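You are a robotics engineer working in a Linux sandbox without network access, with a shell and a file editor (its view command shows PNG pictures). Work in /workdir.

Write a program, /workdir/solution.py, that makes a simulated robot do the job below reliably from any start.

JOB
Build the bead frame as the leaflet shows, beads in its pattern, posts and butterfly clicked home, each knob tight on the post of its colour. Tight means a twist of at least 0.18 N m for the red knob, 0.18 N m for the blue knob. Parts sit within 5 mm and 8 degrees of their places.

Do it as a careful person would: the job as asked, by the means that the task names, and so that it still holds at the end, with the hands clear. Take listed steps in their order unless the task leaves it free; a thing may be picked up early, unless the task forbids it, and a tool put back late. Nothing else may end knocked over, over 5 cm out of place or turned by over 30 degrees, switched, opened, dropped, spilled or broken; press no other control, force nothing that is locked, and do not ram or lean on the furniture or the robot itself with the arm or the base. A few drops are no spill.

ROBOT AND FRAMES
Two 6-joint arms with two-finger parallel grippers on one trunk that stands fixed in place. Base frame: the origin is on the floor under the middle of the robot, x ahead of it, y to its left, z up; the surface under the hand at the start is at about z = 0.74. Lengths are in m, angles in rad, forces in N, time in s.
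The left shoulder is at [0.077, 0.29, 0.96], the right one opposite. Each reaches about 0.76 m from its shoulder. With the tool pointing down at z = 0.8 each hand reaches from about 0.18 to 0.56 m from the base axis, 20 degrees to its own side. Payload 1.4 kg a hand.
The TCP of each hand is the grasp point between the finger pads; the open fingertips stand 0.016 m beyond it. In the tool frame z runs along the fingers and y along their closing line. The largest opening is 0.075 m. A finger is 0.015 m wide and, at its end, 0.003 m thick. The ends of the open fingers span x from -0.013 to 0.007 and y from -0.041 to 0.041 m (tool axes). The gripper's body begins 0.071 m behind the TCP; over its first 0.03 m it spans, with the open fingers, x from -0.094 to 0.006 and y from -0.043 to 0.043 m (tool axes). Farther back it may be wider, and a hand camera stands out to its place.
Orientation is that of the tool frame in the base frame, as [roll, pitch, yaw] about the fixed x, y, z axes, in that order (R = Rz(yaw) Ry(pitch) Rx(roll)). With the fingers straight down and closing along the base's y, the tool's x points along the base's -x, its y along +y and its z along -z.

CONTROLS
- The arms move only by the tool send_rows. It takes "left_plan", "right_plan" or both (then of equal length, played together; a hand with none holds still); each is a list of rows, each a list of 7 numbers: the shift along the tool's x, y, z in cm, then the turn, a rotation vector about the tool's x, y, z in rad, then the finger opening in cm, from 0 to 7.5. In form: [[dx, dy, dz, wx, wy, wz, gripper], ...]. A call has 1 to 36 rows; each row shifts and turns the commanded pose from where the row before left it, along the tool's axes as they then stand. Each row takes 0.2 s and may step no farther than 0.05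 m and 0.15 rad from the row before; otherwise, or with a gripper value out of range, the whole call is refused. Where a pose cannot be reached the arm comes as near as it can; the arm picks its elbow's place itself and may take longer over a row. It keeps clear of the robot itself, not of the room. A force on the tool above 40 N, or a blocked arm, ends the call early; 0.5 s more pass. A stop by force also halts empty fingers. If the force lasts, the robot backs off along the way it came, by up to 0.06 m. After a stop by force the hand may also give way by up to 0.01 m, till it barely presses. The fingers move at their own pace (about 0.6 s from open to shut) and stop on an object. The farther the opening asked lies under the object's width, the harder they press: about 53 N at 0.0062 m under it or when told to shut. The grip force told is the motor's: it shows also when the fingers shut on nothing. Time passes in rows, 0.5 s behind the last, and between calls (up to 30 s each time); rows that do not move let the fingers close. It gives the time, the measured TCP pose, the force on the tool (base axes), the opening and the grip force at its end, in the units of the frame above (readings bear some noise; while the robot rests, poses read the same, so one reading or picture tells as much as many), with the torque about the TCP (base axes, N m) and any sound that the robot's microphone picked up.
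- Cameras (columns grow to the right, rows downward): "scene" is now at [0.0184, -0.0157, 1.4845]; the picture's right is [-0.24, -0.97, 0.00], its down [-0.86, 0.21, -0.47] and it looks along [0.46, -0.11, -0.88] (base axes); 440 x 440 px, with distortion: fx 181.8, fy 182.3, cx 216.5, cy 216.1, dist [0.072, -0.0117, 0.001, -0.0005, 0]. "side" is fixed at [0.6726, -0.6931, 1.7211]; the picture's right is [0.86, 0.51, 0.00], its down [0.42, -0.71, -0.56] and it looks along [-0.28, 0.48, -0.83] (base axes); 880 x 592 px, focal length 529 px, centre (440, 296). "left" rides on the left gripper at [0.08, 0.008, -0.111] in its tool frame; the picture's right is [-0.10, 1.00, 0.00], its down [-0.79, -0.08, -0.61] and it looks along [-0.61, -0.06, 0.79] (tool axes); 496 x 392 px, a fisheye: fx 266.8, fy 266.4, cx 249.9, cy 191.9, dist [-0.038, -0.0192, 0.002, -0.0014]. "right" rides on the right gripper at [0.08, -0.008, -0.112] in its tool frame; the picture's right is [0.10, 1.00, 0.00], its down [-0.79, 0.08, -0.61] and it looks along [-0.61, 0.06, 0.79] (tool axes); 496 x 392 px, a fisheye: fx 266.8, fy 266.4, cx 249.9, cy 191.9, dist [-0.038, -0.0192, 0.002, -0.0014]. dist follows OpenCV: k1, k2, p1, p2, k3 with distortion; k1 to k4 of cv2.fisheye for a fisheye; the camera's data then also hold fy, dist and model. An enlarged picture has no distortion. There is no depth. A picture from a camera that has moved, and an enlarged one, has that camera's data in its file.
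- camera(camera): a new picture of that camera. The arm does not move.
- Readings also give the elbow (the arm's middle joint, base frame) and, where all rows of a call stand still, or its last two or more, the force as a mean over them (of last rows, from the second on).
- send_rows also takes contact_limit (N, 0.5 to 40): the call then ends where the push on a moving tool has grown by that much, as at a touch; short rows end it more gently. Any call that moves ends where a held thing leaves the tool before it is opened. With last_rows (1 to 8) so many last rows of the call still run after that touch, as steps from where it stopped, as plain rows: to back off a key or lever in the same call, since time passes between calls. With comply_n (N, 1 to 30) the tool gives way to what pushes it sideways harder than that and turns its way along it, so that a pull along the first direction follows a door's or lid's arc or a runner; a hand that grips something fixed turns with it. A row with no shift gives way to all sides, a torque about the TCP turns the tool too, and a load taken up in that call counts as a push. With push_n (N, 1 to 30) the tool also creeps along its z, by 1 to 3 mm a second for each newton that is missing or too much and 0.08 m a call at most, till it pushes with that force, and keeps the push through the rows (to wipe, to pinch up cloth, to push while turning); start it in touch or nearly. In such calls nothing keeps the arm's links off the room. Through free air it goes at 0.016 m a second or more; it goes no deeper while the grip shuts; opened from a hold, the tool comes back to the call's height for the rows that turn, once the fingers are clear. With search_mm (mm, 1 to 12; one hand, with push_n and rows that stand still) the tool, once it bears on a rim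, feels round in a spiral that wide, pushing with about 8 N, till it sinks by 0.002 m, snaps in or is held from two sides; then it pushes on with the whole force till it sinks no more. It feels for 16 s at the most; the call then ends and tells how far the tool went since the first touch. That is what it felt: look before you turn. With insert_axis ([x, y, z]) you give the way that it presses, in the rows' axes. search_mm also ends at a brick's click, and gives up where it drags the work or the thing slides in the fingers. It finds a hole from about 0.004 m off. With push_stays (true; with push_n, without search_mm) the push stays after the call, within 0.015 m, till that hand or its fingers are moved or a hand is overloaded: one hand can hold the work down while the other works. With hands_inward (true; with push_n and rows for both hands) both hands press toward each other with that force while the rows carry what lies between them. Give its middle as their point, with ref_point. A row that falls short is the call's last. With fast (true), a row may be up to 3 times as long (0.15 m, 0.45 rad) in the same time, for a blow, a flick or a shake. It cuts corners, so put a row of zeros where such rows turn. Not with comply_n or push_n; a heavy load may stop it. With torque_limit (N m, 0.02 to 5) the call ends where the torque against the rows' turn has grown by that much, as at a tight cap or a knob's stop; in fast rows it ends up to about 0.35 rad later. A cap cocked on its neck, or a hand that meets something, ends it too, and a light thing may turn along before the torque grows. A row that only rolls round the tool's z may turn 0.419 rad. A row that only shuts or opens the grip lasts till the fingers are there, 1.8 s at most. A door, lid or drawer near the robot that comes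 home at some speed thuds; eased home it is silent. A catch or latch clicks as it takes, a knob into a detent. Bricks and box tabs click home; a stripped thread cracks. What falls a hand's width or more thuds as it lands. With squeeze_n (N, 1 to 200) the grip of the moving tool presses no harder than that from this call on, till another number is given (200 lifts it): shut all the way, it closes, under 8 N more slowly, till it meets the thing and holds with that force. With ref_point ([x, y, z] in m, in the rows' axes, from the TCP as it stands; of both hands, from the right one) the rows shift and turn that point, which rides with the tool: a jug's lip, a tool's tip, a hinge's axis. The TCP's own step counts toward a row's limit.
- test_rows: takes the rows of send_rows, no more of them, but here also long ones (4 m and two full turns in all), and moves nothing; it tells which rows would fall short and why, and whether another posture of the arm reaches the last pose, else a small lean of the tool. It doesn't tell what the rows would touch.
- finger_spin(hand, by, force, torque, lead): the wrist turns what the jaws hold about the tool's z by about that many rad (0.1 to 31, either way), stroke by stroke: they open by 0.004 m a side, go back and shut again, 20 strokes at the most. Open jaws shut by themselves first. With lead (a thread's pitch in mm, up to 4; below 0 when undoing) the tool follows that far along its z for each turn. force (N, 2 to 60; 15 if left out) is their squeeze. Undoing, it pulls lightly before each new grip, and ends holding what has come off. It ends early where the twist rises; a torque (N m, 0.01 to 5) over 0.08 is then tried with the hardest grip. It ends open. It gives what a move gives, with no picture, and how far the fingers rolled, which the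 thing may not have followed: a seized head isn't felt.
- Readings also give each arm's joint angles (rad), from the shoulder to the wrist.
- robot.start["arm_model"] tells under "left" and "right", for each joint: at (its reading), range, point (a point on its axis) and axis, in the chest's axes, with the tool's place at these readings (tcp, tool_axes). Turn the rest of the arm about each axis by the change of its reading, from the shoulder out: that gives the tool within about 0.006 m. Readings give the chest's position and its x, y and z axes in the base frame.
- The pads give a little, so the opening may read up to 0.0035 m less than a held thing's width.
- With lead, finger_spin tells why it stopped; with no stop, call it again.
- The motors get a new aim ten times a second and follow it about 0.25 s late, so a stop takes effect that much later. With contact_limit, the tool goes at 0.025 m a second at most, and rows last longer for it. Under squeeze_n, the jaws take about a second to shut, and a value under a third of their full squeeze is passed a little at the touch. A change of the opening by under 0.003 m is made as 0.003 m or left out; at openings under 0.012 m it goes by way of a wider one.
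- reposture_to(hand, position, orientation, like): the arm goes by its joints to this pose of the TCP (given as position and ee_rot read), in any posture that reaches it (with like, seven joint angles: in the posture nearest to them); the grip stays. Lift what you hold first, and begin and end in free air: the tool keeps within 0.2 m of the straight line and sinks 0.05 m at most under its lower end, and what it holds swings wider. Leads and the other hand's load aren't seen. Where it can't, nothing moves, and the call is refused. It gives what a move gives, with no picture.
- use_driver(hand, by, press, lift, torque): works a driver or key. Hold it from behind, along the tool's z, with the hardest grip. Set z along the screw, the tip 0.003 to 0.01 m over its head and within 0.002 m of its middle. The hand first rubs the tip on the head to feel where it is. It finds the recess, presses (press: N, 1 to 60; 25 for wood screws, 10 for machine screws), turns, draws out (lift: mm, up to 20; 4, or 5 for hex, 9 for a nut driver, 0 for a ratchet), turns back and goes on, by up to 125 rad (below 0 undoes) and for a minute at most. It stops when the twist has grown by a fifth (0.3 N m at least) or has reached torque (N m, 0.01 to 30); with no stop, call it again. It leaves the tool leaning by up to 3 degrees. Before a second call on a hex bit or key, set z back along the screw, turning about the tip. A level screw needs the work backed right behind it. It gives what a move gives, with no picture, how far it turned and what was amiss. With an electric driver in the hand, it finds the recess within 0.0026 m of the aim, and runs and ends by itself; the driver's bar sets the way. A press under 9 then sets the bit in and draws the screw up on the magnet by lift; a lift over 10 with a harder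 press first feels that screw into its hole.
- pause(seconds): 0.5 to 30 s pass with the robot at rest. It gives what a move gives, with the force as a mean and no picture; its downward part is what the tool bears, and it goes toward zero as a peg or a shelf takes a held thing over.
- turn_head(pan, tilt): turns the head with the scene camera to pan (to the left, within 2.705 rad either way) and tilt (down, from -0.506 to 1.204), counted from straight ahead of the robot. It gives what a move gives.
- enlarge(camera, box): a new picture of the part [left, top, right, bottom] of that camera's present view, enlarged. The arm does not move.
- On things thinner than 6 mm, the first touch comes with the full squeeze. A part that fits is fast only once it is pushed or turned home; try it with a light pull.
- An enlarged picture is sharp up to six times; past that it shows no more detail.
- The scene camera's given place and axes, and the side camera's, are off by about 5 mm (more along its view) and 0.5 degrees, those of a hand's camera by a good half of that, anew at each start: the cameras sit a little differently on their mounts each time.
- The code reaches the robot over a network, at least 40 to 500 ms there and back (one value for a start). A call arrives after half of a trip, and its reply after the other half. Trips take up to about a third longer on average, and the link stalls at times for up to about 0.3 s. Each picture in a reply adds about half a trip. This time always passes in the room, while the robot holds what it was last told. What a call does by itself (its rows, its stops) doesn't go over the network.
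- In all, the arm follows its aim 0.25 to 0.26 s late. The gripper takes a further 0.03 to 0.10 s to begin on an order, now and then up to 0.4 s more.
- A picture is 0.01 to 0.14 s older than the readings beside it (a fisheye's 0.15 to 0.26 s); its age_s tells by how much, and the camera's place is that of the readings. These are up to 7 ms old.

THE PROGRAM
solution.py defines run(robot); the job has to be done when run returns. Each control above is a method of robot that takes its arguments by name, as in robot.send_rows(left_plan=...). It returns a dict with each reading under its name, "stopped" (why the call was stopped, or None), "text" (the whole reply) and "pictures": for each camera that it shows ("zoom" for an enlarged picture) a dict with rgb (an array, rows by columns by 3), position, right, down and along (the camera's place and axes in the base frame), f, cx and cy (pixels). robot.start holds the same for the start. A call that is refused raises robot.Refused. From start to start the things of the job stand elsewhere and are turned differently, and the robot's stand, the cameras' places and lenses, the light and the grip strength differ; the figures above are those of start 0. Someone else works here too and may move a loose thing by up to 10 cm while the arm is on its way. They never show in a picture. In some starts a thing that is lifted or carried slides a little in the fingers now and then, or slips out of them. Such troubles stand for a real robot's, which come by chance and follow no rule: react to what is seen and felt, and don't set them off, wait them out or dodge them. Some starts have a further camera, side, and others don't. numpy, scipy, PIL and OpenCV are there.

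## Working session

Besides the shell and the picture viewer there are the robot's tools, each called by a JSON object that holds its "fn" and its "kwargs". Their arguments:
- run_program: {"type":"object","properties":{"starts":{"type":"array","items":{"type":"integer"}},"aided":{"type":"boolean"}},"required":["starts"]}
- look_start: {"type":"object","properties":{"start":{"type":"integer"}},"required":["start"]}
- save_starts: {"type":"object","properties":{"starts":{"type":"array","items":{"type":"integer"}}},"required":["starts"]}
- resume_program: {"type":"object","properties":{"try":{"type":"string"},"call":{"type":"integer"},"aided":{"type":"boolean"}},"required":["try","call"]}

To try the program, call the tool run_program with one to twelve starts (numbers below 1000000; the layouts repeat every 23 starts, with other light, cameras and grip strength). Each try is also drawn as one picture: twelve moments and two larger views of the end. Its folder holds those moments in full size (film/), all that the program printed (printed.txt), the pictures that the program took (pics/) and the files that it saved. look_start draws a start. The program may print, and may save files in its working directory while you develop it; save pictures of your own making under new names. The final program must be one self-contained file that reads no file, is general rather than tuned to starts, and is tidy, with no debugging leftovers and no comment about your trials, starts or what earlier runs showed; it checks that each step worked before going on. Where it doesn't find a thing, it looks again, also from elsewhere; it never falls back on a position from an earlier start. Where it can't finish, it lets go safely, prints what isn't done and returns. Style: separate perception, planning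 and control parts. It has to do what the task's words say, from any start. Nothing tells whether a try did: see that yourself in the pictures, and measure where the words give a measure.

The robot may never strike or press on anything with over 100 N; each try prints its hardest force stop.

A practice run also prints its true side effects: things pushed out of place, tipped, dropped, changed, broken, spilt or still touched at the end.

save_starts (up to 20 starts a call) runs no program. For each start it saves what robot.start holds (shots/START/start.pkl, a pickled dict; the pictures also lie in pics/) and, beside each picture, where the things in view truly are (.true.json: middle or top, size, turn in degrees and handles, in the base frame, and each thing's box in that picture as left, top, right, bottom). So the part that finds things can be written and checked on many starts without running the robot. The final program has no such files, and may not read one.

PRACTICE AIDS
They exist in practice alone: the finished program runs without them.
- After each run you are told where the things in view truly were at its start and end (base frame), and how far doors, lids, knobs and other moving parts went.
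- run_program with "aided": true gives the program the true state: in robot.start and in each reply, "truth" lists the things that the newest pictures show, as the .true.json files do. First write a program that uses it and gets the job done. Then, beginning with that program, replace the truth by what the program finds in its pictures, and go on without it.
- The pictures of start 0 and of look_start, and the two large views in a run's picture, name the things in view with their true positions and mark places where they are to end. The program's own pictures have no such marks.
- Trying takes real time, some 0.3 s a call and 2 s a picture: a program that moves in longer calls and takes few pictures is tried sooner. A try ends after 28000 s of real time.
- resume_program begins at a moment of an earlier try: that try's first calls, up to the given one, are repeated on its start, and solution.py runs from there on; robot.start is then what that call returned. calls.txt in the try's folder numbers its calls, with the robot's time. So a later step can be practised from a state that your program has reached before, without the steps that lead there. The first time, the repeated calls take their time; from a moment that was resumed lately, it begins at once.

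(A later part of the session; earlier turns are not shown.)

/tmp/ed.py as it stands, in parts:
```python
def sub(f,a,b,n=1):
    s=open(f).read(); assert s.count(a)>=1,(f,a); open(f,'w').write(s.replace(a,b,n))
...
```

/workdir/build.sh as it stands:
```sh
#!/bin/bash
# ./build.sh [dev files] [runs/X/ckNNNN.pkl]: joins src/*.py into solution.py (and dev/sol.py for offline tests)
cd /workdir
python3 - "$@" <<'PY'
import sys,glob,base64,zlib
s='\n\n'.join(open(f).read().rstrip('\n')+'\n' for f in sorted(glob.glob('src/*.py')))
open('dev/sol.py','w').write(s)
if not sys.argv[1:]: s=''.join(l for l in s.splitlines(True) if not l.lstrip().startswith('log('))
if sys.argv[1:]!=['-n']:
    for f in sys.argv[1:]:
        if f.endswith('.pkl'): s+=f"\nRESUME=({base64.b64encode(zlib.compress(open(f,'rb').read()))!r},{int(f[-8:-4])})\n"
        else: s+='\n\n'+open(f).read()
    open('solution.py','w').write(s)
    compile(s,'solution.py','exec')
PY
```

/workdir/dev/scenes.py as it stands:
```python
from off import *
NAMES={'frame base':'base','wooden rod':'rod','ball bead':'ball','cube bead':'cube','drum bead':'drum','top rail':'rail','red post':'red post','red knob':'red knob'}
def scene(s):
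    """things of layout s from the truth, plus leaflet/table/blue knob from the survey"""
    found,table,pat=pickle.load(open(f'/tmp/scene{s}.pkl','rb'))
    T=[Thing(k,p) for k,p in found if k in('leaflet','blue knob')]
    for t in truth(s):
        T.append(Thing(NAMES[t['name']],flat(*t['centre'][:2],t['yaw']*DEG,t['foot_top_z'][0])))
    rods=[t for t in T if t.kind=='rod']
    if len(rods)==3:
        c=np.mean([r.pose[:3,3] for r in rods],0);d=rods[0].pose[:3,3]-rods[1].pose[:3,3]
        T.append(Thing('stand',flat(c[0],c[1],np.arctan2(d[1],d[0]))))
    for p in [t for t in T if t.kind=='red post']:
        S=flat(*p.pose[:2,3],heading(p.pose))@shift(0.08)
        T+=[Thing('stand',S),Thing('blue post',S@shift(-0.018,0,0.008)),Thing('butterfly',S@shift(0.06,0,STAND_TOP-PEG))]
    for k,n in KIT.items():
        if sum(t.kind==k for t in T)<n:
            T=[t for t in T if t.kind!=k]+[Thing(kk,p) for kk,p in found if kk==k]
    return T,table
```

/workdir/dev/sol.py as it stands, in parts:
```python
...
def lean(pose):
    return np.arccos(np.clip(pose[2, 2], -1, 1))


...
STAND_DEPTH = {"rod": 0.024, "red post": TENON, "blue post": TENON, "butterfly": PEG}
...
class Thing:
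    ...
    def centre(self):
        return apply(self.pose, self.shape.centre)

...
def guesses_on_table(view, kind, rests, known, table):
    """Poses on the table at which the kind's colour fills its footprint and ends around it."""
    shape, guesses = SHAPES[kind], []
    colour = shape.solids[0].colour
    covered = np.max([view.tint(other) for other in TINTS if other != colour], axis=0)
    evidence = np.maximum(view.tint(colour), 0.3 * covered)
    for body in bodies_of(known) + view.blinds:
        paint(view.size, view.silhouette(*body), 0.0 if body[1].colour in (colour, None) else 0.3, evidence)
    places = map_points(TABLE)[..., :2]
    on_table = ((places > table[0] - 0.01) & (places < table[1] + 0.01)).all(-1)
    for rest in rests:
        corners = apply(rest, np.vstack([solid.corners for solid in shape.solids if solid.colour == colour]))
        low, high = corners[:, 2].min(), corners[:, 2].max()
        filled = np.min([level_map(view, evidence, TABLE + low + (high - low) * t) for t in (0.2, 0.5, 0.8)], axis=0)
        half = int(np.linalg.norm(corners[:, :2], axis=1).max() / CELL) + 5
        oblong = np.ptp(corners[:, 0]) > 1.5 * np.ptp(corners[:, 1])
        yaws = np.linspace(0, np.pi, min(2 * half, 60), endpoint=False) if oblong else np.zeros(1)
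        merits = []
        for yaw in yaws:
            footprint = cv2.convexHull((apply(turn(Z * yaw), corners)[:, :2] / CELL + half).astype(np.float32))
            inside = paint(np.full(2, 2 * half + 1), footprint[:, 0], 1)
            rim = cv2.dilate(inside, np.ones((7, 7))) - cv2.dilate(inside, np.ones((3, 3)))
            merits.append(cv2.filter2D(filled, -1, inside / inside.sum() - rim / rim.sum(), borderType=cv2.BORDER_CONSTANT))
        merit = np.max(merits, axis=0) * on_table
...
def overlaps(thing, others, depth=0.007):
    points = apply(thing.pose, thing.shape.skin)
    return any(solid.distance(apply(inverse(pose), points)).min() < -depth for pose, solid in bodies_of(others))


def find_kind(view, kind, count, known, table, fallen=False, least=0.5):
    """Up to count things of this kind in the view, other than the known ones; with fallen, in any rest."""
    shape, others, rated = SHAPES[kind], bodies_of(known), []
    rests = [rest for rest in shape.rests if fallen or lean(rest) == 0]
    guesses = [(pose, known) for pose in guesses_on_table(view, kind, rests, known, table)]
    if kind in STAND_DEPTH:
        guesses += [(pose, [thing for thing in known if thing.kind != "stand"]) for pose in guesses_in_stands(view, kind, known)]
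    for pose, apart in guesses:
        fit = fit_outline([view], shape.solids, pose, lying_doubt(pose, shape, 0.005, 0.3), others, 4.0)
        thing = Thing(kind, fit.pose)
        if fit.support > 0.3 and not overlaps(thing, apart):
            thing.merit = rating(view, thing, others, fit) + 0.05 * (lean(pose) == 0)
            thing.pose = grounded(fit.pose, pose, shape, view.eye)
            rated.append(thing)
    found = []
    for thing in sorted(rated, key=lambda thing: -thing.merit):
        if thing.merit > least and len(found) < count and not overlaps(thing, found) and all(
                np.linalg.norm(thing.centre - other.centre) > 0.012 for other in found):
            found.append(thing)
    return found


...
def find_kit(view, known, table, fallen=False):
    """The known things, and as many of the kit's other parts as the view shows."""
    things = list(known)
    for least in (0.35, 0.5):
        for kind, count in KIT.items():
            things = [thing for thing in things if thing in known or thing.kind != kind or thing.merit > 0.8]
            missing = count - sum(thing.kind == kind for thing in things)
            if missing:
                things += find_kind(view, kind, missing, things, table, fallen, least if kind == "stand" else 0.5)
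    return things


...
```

```bash
cd /workdir && cat src/d_vision.py
```

```text
# ======================================================================================
# Perception: colours, and fitting the outlines of known shapes to pictures.
# ======================================================================================

TINTS = {"red": (0, 16, 0.11, 2), "wood": (27, 10, 0.045, 0.33), "yellow": (45, 10.5, 0.16, 2),
         "green": (138, 28, 0.075, 2), "blue": (222, 22, 0.08, 2), "purple": (282, 34, 0.06, 2)}
GREY_PATCH = {"scene": np.s_[300:, 100:340], "left": np.s_[270:380, 150:350], "right": np.s_[270:380, 150:350]}
WIDEST_RAY = 64 * DEG
GLARE, GLOOM, SHEEN = 195, 20, 0.4


def chroma(rgb):
    r, g, b = np.moveaxis(rgb, -1, 0)
    total = r + g + b + 10
    return (r - (g + b) / 2) / total, 0.866 * (g - b) / total


def tint(rgb, colour):
    """How surely white-balanced pixels have the named colour, from 0 to 1."""
    hue, width, palest, deepest = TINTS[colour]
    x, y = chroma(rgb)
    off = np.abs((np.degrees(np.arctan2(y, x)) - hue + 180) % 360 - 180)
    depth = np.hypot(x, y)
    inside = np.minimum((width - off) / 6, np.minimum(depth - palest, deepest - depth) / 0.04)
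    return np.clip(inside + 0.5, 0, 1)


def white_balance(name, picture):
    """Channel gains that make the robot's own body grey."""
    pixels = picture["rgb"][GREY_PATCH[name]].reshape(-1, 3).astype(np.float32)
    pixels = pixels[(pixels.min(1) > 15) & (pixels.max(1) < 235)]
    return 1 / np.median(pixels / pixels.mean(1, keepdims=True), axis=0)


def given_pose(picture):
    axes = np.c_[picture["right"], picture["down"], picture["along"]]
    return frame(picture["position"], Rotation.from_matrix(axes).as_matrix())


def lens_pixels(picture, points):
    """Where points, in the camera's axes, lie in its full picture."""
    x, y, z = points.T
    radius, k = np.hypot(x, y) + 1e-9, picture["dist"]
    if picture["model"] == "fisheye":
        t = np.minimum(np.arctan2(radius, z), 1.2)
        bent = t * (1 + k[0] * t ** 2 + k[1] * t ** 4 + k[2] * t ** 6 + k[3] * t ** 8)
    else:
        t = np.minimum(radius / np.maximum(z, 1e-3), 1.8)
        bent = t * (1 + k[0] * t ** 2 + k[1] * t ** 4 + k[4] * t ** 6)
    return np.c_[picture["f"] * x * bent / radius + picture["cx"], picture["fy"] * y * bent / radius + picture["cy"]]


class View:
    """A white-balanced picture without distortion. blinds are the robot's bodies that may be in it."""

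    def __init__(self, rgb, focal, middle, pose, blinds=(), valid=None):
        self.rgb = cv2.GaussianBlur(rgb.astype(np.float32), (0, 0), 0.7)
        self.focal, self.middle, self.pose, self.blinds = focal, np.array(middle, float), pose, list(blinds)
        self.size = np.array(rgb.shape[1::-1])
        if valid is None:
            columns, rows = np.meshgrid(*(np.arange(n) - m for n, m in zip(self.size, self.middle)))
            valid = np.hypot(columns, rows) < focal * np.tan(WIDEST_RAY) if self.blinds else np.ones(rgb.shape[:2])
        self.valid = cv2.erode(valid.astype(np.uint8), np.ones((7, 7)), borderValue=0).astype(np.float32)
        self.tints, self.reading = {}, None

    @property
    def eye(self):
        return self.pose[:3, 3]

    @property
    def lens(self):
        return np.array([[self.focal, 0, self.middle[0]], [0, self.focal, self.middle[1]], [0, 0, 1]])

    def local(self, points):
        return (points - self.eye) @ self.pose[:3, :3]

    def pixels(self, points):
        local = self.local(points)
        return local[..., :2] / np.maximum(local[..., 2:], 0.005) * self.focal + self.middle

    def tint(self, colour):
        if colour not in self.tints:
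            self.tints[colour] = tint(self.rgb, colour)
        return self.tints[colour]

    def corners(self, pose, solid):
        """The corners of as much of the solid as lies before the camera."""
        corners = apply(pose, solid.corners)
        depth = self.local(corners)[:, 2] - 0.02
        front, back = np.flatnonzero(depth > 0)[:, None], np.flatnonzero(depth <= 0)
        cut = corners[front] + (corners[back] - corners[front]) * (depth[front] / (depth[front] - depth[back]))[..., None]
        return np.vstack([corners[depth > 0], cut.reshape(-1, 3)])

    def silhouette(self, pose, solid):
        pixels = self.pixels(self.corners(pose, solid)).astype(np.float32)
        return cv2.convexHull(pixels)[:, 0] if len(pixels) else np.full((3, 2), -9.0)

    def slopes(self, points, origin):
        """The derivatives of the points' pixels by a nudge about the origin: points x 2 x 6."""
        local = self.local(points)
        rows = (np.eye(3)[:2] - local[:, :2, None] / local[:, None, 2:] * Z) * self.focal / local[:, None, 2:]
        rows = rows @ self.pose[:3, :3].T
        return np.concatenate([rows, np.cross((points - origin)[:, None], rows)], -1)

    def near(self, bodies, points, pad):
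        """Those of the bodies that overlap the points in this picture."""
        pixels = self.pixels(points)
        low, high = pixels.min(0) - pad, pixels.max(0) + pad
        boxes = [self.pixels(apply(pose, solid.bounds)) for pose, solid in bodies]
        return [body for body, box in zip(bodies, boxes) if (box.max(0) > low).all() and (box.min(0) < high).all()]


def blank_view(pose, blinds):
    """A wide view without a picture, to tell what a camera would see."""
    return View(np.zeros((520, 520, 3)), 200, (260, 260), pose, blinds)


def sample(image, pixels):
    pixels = np.atleast_2d(pixels).astype(np.float32)
    if pixels.size == 0:
        return np.zeros(pixels.shape[:-1] + image.shape[2:], np.float32)
    grid = pixels if pixels.ndim == 3 else pixels[None]
    values = cv2.remap(image, grid[..., 0], grid[..., 1], cv2.INTER_LINEAR)
    return values if pixels.ndim == 3 else values[0]


def hidden(eye, points, bodies, grow=0.0):
    covered = np.zeros(len(points), bool)
    for pose, solid in bodies:
        back = inverse(pose)
        covered |= solid.hides(apply(back, eye), apply(back, points), grow)
    return covered


def stitch(views, axes, focal, middle, size):
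    """Joins views from one place into a single view with the given axes and lens."""
    joined = View(np.zeros((8, 8, 3)), focal, middle, frame(views[0].eye, axes))
    rgb, best = np.zeros(size[::-1] + (3,), np.float32), np.zeros(size[::-1], np.float32)
    for view in views:
        warp = joined.lens @ axes.T @ view.pose[:3, :3] @ np.linalg.inv(view.lens)
        inset = cv2.distanceTransform(view.valid.astype(np.uint8), cv2.DIST_L1, 3)
        tile, weight = cv2.warpPerspective(view.rgb, warp, size), cv2.warpPerspective(inset, warp, size)
        shared = (weight > 1) & (best > 1)
        if shared.sum() > 200:
            tile *= np.median(rgb[shared].sum(1) / (tile[shared].sum(1) + 1))
        better = weight > best
        rgb[better], best[better] = tile[better], weight[better]
    return View(rgb, focal, middle, joined.pose, views[0].blinds, best > 1)


def spread(pose, shifts, turns, axes=np.eye(3), pivot=None):
    """The nudges of one standard deviation, as columns: along and about the axes through the pivot."""
    arm = np.zeros(3) if pivot is None else pose[:3, 3] - pivot
    return np.block([[axes * shifts, np.cross(axes.T, arm).T * turns], [np.zeros((3, 3)), axes * turns]])


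def outline(view, bodies, others):
    """Visible points on the outlines of the coloured bodies: places, pixels, outward normals, colours, and sheens.

    A sheen is likely at the far rim of a lacquered top, which mirrors the room.
    """
    found = []
    for pose, solid in bodies:
        corners = view.corners(pose, solid)
        if solid.colour is None or len(corners) < 3:
            continue
        depth, pixels = view.local(corners)[:, 2], view.pixels(corners)
        ring = cv2.convexHull(pixels.astype(np.float32), returnPoints=False)[:, 0]
        a, b = ring, np.roll(ring, -1)
        sides = pixels[b] - pixels[a]
        ends = np.cumsum(np.linalg.norm(sides, axis=1))
        places = np.linspace(0, ends[-1], int(np.clip(ends[-1] / 5, 40, 4000)), endpoint=False) + 0.5
        i = np.minimum(np.searchsorted(ends, places), len(ring) - 1)
        t = 1 - (ends[i] - places) / np.linalg.norm(sides[i], axis=1)
        t = (t * depth[a[i]] / (t * depth[a[i]] + (1 - t) * depth[b[i]]))[:, None]
        points = corners[a[i]] * (1 - t) + corners[b[i]] * t
        shown = np.flatnonzero(sample(view.valid, view.pixels(points)) > 0.99)
        i, points = (column[shown[::len(shown) // 200 + 1]] for column in (i, points))
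        own = [body for body in bodies if body[1] is not solid or body[0] is not pose]
        alike = [body for body in own + others if body[1].colour == solid.colour]
        nearer = points + unit(view.eye - points) * 0.002 * (solid.colour == "dark")
        clear = ~hidden(view.eye, nearer, own, 0.0003) & ~hidden(view.eye, points, others, 0.001)
        clear &= ~hidden(view.eye, view.eye + 4 * (points - view.eye), alike, 0.001)
        normals = unit(np.c_[sides[i, 1], -sides[i, 0]])
        upward = ((view.pixels(points + 0.001 * Z) - view.pixels(points)) * normals).sum(1) > 0
        sheens = upward & (points[:, 2] > corners[:, 2].max() - 0.007) & (solid.colour not in ("wood", "dark"))
        found.append((points[clear], normals[clear], np.full(clear.sum(), solid.colour), sheens[clear]))
    if not found:
        return np.zeros((0, 3)), np.zeros((0, 2)), np.zeros((0, 2)), np.zeros(0, str), np.zeros(0, bool)
    points, *rest = (np.concatenate(column) for column in zip(*found))
    return points, view.pixels(points), *rest


def nearest_edges(view, pixels, normals, colours, sheens, reach):
    """How far along each normal the colour ends at an edge (nan where there is none), and what each finding is worth.

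    Under a sheen any edge will do. A finding is worth little where glare or gloom may hide the true edge.
    """
    span = int(2 * reach) + 1
    steps = np.arange(-span - 3, span + 4.0)
    strips = sample(view.rgb, pixels[:, None] + normals[:, None] * steps[:, None])
    light = strips.mean(2)
    inside = np.clip(2 - 2.7 * light / (light.max(1, keepdims=True) + 1), 0, 1)
    for colour in set(colours) - {"dark"}:
        inside[colours == colour] = tint(strips[colours == colour], colour)
    contrast = np.linalg.norm(strips[:, 2:] - strips[:, :-2], axis=2)[:, 1:-1]
    merit = np.minimum(contrast[:, 1:-1], 40) * np.clip(inside[:, :-6] - inside[:, 6:], SHEEN * sheens[:, None], 1)
    steps, row = steps[3:-3], np.arange(len(pixels))
    j = np.argmax(merit * np.exp(-(steps / (2 * reach)) ** 2), 1)
    good = merit[row, j] > 4
    for _ in range(2):
        j = np.clip(j + np.argmax(contrast[row[:, None], j[:, None] + np.arange(3)], 1) - 1, 0, len(steps) - 1)
    before, peak, after = contrast[row[:, None], j[:, None] + np.arange(3)].T
    offsets = steps[j] + np.clip(0.5 * (before - after) / np.minimum(before - 2 * peak + after, -1e-3), -1, 1)
    within = light[:, span - 2:span + 2]
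    blank = (within.max(1) < GLOOM) | (within.min(1) > GLARE)
    light = light[row[:, None], j[:, None] + np.array([0, 3, 5, 6])]
    glare = light[:, 1:].max(1) > np.maximum(GLARE, 1.15 * light[:, 0])
    return np.where(good, offsets, np.nan), np.where(np.where(good, glare, blank) & (colours != "dark"), 0.2, 1.0)


class Fit:
    """A fitted pose. support is the share of the visible outline that lies on edges.

    firmness is the same share with each point counted by its say in the pose, so that the end of a rod weighs as much
    as a side. loose is the nudge that moves the points without an edge by a pixel, and the others least.
    """

    def __init__(self, pose, seen, support=0.0, firmness=0.0, information=np.zeros((6, 6)), loose=np.zeros(6)):
        self.pose, self.seen, self.support, self.information, self.loose = pose, seen, support, information, loose
        self.merit = (support + firmness) / 2


def fit_outline(views, solids, pose, doubt, others=(), reach=6.0, start=None):
    """Refines the pose of solids that is known to within doubt (see spread), from their edges in the views.

    One more unknown for each view lets the whole outline swell or shrink a little, as blur and shading make it.
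    """
    prior, pose = pose, pose if start is None else start
    amount = np.r_[np.linalg.lstsq(doubt, difference(pose, prior), rcond=None)[0], np.zeros(len(views))]
    corners = apply(pose, np.vstack([solid.bounds for solid in solids]))
    blockers = [view.near(list(others) + view.blinds, corners, 3 * reach) for view in views]
    for reach in [reach * 0.6 ** i for i in range(12) if reach * 0.6 ** i > 1.6] + [1.5, 1.2]:
        rows = [np.zeros((0, len(amount) + 4))]
        for k, view in enumerate(views):
            points, pixels, normals, colours, sheens = outline(view, [(pose, solid) for solid in solids], blockers[k])
            if len(points) >= 6:
                scale = view.focal / view.local(points)[:, 2].mean()
                swell = np.hypot(0.25, 0.00012 * scale) * np.eye(len(views))[k]
                offsets, worth = nearest_edges(view, pixels + normals * (swell @ amount[6:]), normals, colours, sheens, reach)
                slopes = np.einsum("ni,nij->nj", normals, view.slopes(points, pose[:3, 3]))
                constant = np.r_[swell, scale, min(1, 20 / max(worth @ np.isfinite(offsets), 1))]
                rows.append(np.c_[slopes, np.tile(constant, (len(points), 1)), worth, offsets])
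        rows = np.vstack(rows)
        slopes, (scales, shares, worth, offsets) = rows[:, :-4], rows[:, -4:].T
        if np.isfinite(offsets).sum() < 6:
            return Fit(pose, worth.sum())
        offsets, effects = np.nan_to_num(offsets, nan=1e6), np.c_[slopes[:, :6] @ doubt, slopes[:, 6:]]
        trust, step = shares * worth ** 2 / ((0.25 * reach) ** 2 + (0.0001 * scales) ** 2), np.zeros(len(amount))
        for i in range(6):
            errors = offsets - effects @ step
            weights = trust / (1 + (errors / (reach * max(0.5, 2 - i / 2) + 0.0001 * scales)) ** 2) ** 2
            normal = effects.T @ (effects * weights[:, None]) + np.eye(len(amount))
            step = np.linalg.solve(normal, effects.T @ (weights * offsets) - amount)
        amount = amount + step
        pose = nudged(prior, doubt @ amount[:6])
    whole = slopes.T @ (slopes * weights[:, None])
    information = whole[:6, :6] - whole[:6, 6:] @ np.linalg.solve(whole[6:, 6:] + np.eye(len(views)), whole[6:, :6])
    on_edge, swollen = np.abs(errors) < 1.0 + 0.0004 * scales, 0.1 * max(0, np.abs(amount[6:]).max() - 3)
    normal = effects.T @ (effects * trust[:, None]) + np.eye(len(amount))
    say = trust * (effects * np.linalg.solve(normal, effects.T).T).sum(1)
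    loose = eigh(effects.T @ (effects * (trust * ~on_edge)[:, None]), normal)[1][:, -1]
    return Fit(pose, worth.sum(), worth @ on_edge / worth.sum() - swollen, say @ on_edge / say.sum() - swollen, information,
               doubt @ loose[:6] / max(np.abs(effects @ loose).max(), 1e-6))


def paint(size, polygon, value, image=None):
    image = np.zeros(tuple(size[::-1]), np.float32) if image is None else image
    return cv2.fillConvexPoly(image, np.round(np.clip(polygon, -9000, 9000) * 8).astype(np.int32), value, cv2.LINE_8, 3)


def rough_match(view, solids, pose, doubt, others=()):
    """The pose, shifted within its doubt to where the colours in the picture suit it best."""
    corners = apply(pose, np.vstack([solid.corners for solid in solids]))
    slopes = view.slopes(corners.mean(0)[None], pose[:3, 3])[0] @ doubt
    scale, cover = 160 / view.size.max(), slopes @ slopes.T
    size = np.ceil(view.size * scale).astype(int)
    pad = int(np.clip(3.5 * np.sqrt(cover.trace()) * scale, 3, 70))
    known = cv2.resize(view.valid, tuple(size), interpolation=cv2.INTER_AREA)
    for body in view.blinds:
        paint(size, view.silhouette(*body) * scale, 0, known)
    masks = {}
    for solid in solids:
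        if solid.colour in TINTS:
            masks[solid.colour] = paint(size, view.silhouette(pose, solid) * scale, 1, masks.get(solid.colour))
    whole = np.max(list(masks.values()), axis=0)
    merit = 0
    for colour, mask in masks.items():
        evidence = cv2.resize(view.tint(colour), tuple(size), interpolation=cv2.INTER_AREA) - 0.4
        for other in others:
            if other[1].colour == colour:
                paint(size, view.silhouette(*other) * scale, 0, evidence)
        rim = cv2.dilate(mask, np.ones((7, 7))) * (1 - whole)
        merit = merit + cv2.matchTemplate(np.pad(evidence * known, pad), mask - rim, cv2.TM_CCORR)
    moves = np.stack(np.meshgrid(*[np.arange(-pad, pad + 1)] * 2), -1) / scale
    oddness = np.einsum("abi,ij,abj->ab", moves, np.linalg.inv(cover + np.eye(2)), moves)
    best = np.unravel_index(np.argmax(merit / max(whole.sum(), 1) - 0.004 * oddness), merit.shape)
    return nudged(pose, doubt @ slopes.T @ np.linalg.solve(cover + np.eye(2), moves[best]))


def locate(views, solids, pose, doubt, others=(), turns=(0,)):
    """The best fit within the doubt.

    It starts from the pose's rough match or the pose itself, also turned about its z, and then from places along the
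    way that the edges found so far leave open.
    """
    reach = np.clip(0.003 * views[0].focal / np.linalg.norm(pose[:3, 3] - views[0].eye), 6, 16)
    best = None
    for start, angle in itertools.product((rough_match(views[0], solids, pose, doubt, others), pose), turns):
        fit = fit_outline(views, solids, pose @ turn(Z * angle), doubt, others, reach, start @ turn(Z * angle))
        if best is None or fit.merit > best.merit:
            best, prior = fit, pose @ turn(Z * angle)
        if best.merit > 0.88:
            return best
    for start in [nudged(best.pose, best.loose * 2 * reach * k) for k in (1, -1, 2, -2, 3, -3) if best.support > 0.4]:
        if best.merit < 0.88 and np.linalg.norm(np.linalg.solve(doubt, difference(start, prior))) < 4:
            fit = fit_outline(views, solids, prior, doubt, others, reach, start)
            best = fit if fit.merit > best.merit + 0.03 else best
    return best


def colour_match(view, thing, others=()):
    """The share of the thing's visible face that has its colour, and the share of it that is visible."""
    right = visible = total = 0
    blockers = view.near(list(others) + view.blinds, apply(thing.pose, thing.shape.corners), 2)
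    for solid in thing.shape.solids:
        if solid.colour:
            blend = np.random.default_rng(0).dirichlet(np.full(8, 0.6), 300) @ solid.bounds
            points = apply(thing.pose, blend[solid.distance(blend) < -0.001])
            own = [(thing.pose, other) for other in thing.shape.solids if other.colour != solid.colour]
            pixels = view.pixels(points)
            clear = (sample(view.valid, pixels) > 0.99) & ~hidden(view.eye, points, blockers + own, 0.0005)
            size = np.ptp(solid.bounds, axis=0).prod() ** (2 / 3) / len(points)
            right += size * tint(sample(view.rgb, pixels[clear]), solid.colour).sum()
            visible, total = visible + size * clear.sum(), total + size * len(points)
    return right / max(visible, 1e-9), visible / total


def hole_match(view, thing, others=()):
    """From -1 to 1: whether the holes that face the camera show dark; 0 if none can be seen."""
    votes = []
    ring = np.linspace(0, 2 * np.pi, 10, endpoint=False)
    for centre, axis, radius in thing.shape.holes:
        u = unit(np.cross(axis, (1, 2, 3)))
        circle = np.outer(np.cos(ring), u) + np.outer(np.sin(ring), np.cross(axis, u))
        inner, outer = (apply(thing.pose, centre + circle * r) for r in (0.45 * radius, 1.3 * radius + 0.003))
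        facing = unit(view.eye - inner[0]) @ thing.pose[:3, :3] @ axis
        clear = (sample(view.valid, view.pixels(inner)) > 0.99) & ~hidden(view.eye, inner, list(others) + view.blinds)
        if facing > 0.3 and clear.mean() > 0.5:
            dark, light = (np.median(sample(view.rgb, view.pixels(p[clear])).sum(1)) for p in (inner, outer))
            votes.append(np.clip((0.75 - dark / (light + 1)) / 0.2, -1, 1))
    return np.mean(votes) if votes else 0.0


class Calibration:
    """Finds the errors of both arms and of the head camera from their views of the base."""

    HEAD_DOUBT = np.r_[0.005, 0.005, 0.008, [0.009] * 3]

    def __init__(self, models):
        self.models, self.head_error = models, np.zeros(6)
        self.places, self.sightings = [], []

    def new_place(self, pose):
        self.places.append(np.r_[pose[:2, 3], heading(pose)])

    def camera_pose(self, name, reading):
        """The true pose of a camera; the reading is an arm's joint angles, or the head camera's given pose."""
        if name == "scene":
            return nudged(reading, self.head_error)
        model = self.models[name]
        return model.tool(model.true_joints(reading)) @ model.mount

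    def add(self, name, view, fit):
        play = spread(fit.pose, [0.0006] * 3, [0.002] * 3, pivot=view.eye) * (0.3 if name == "scene" else 1)
        noise = np.linalg.inv(fit.information + np.diag([1e3] * 3 + [10] * 3)) + play @ play.T
        weight = np.linalg.inv(np.linalg.cholesky(noise))
        self.sightings.append((name, view.reading, inverse(view.pose) @ fit.pose, weight, len(self.places) - 1))

    def solve(self):
        """Updates the errors, and returns the base's pose at its newest place."""
        size = len(ArmModel.DOUBT)

        def misses(x):
            for i, model in enumerate(self.models.values()):
                model.set_errors(ArmModel.EXPECTED + ArmModel.DOUBT * x[i * size:(i + 1) * size])
            self.head_error = self.HEAD_DOUBT * x[2 * size:2 * size + 6]
            self.places = list(places + 0.03 * x[2 * size + 6:].reshape(-1, 3))
            errors = np.array([weight @ difference(self.camera_pose(name, reading) @ seen, flat(*self.places[place]))
                               for name, reading, seen, weight, place in self.sightings])
            return np.r_[(errors / (1 + (errors ** 2).sum(1, keepdims=True) / 30) ** 0.25).ravel(), x]

        places = np.array(self.places)
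        start = [(model.errors - ArmModel.EXPECTED) / ArmModel.DOUBT for model in self.models.values()]
        start = np.r_[np.concatenate(start), self.head_error / self.HEAD_DOUBT, np.zeros(places.size)]
        misses(least_squares(misses, start, max_nfev=10).x)
        return flat(*self.places[-1])
```

```bash
cd /workdir/dev && cat ed.py && cat > /tmp/e1.py <<'EOF'
from ed import *
sub(E,"""    on_table = ((places > table[0] - 0.01) & (places < table[1] + 0.01)).all(-1)
""","""    on_table = ((places > table[0]) & (places < table[1])).all(-1)
""")
sub(E,"""for t in (0.2, 0.5, 0.8)], axis=0)
""","""for t in (0.2, 0.5, 0.8)], axis=0)
        filled = filled * on_table
""")
sub(E,"""        if fit.support > 0.3 and not overlaps(thing, apart):
""","""        if fit.support > 0.3 and not overlaps(thing, apart) and (thing.centre[:2] > table[0]).all() and (thing.centre[:2] < table[1]).all():
""")
sub(E,"""    rests = [rest for rest in shape.rests if fallen or lean(rest) == 0]
    guesses = [(pose, known) for pose in guesses_on_table(view, kind, rests, known, table)]
""","""    rests = [rest for rest in shape.rests if fallen or lean(rest) == 0 and kind not in STAND_DEPTH]
    apart = [thing for thing in known if kind != "stand" or thing.kind not in STAND_DEPTH]
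    guesses = [(pose, apart) for pose in guesses_on_table(view, kind, rests, known, table)]
""")
sub(E,"for least in (0.35, 0.5):","for least in (0.25, 0.5):")
EOF
PYTHONPATH=.:$PYTHONPATH python3 /tmp/e1.py && cd .. && ./build.sh -n && cd dev && export OMP_NUM_THREADS=1 && (PYTHONPATH=.:$PYTHONPATH python3 sv.py a > /tmp/sva.txt 2>&1 & PYTHONPATH=.:$PYTHONPATH python3 sv.py b > /tmp/svb.txt 2>&1; wait; cat /tmp/sva.txt /tmp/svb.txt)
```

```text
def sub(f,a,b,n=1):
    s=open(f).read(); assert s.count(a)>=1,(f,a); open(f,'w').write(s.replace(a,b,n))
def between(f,a,b,new):
    s=open(f).read(); i=s.index(a); j=s.index(b,i) if b else len(s); open(f,'w').write(s[:i]+new+s[j:])
A,B,C,D,E,P,G,H,J=['/workdir/src/'+n+'.py' for n in 'a_geometry b_parts c_robot d_vision e_survey f_planning g_control h_workshop i_job'.split()]
1 ['butterfly 0.53'] 11s
3 [] 11s
5 [] 11s
7 ['butterfly 0.59'] 12s
9 [] 9s
11 [] 13s
23 [] 9s
32 [] 10s
36 [] 12s
38 ['stand 0.58'] 11s
40 ['butterfly 0.52'] 18s
42 [] 11s
44 [] 13s
48 ['blue post MISSING'] 13s
59 [] 13s
66 ['blue knob off 20 dz 0'] 13s
74 ['blue post off 32 dz 0'] 13s
77 ['blue knob off 22 dz 0', 'blue post off 20 dz -0'] 13s
80 ['red knob off 21 dz 0', 'stand off 21 dz 0'] 14s
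84 [] 10s
103 [] 14s
107 [] 12s
2 ['base off 33 dz 0', 'ball MISSING', 'cube MISSING'] 17s
4 [] 12s
6 ['butterfly 0.55'] 11s
8 ['rail MISSING'] 11s
10 ['red knob MISSING'] 9s
12 [] 9s
24 [] 10s
34 [] 12s
37 [] 11s
39 [] 10s
41 [] 12s
43 ['red post off 20 dz -1', 'stand off 22 dz -0', 'blue post off 21 dz 0', 'butterfly off 22 dz -0'] 11s
45 [] 11s
49 [] 12s
61 [] 13s
71 [] 11s
76 [] 12s
79 ['red knob MISSING'] 12s
83 [] 13s
101 ['cube 0.55'] 13s
104 [] 10s
```

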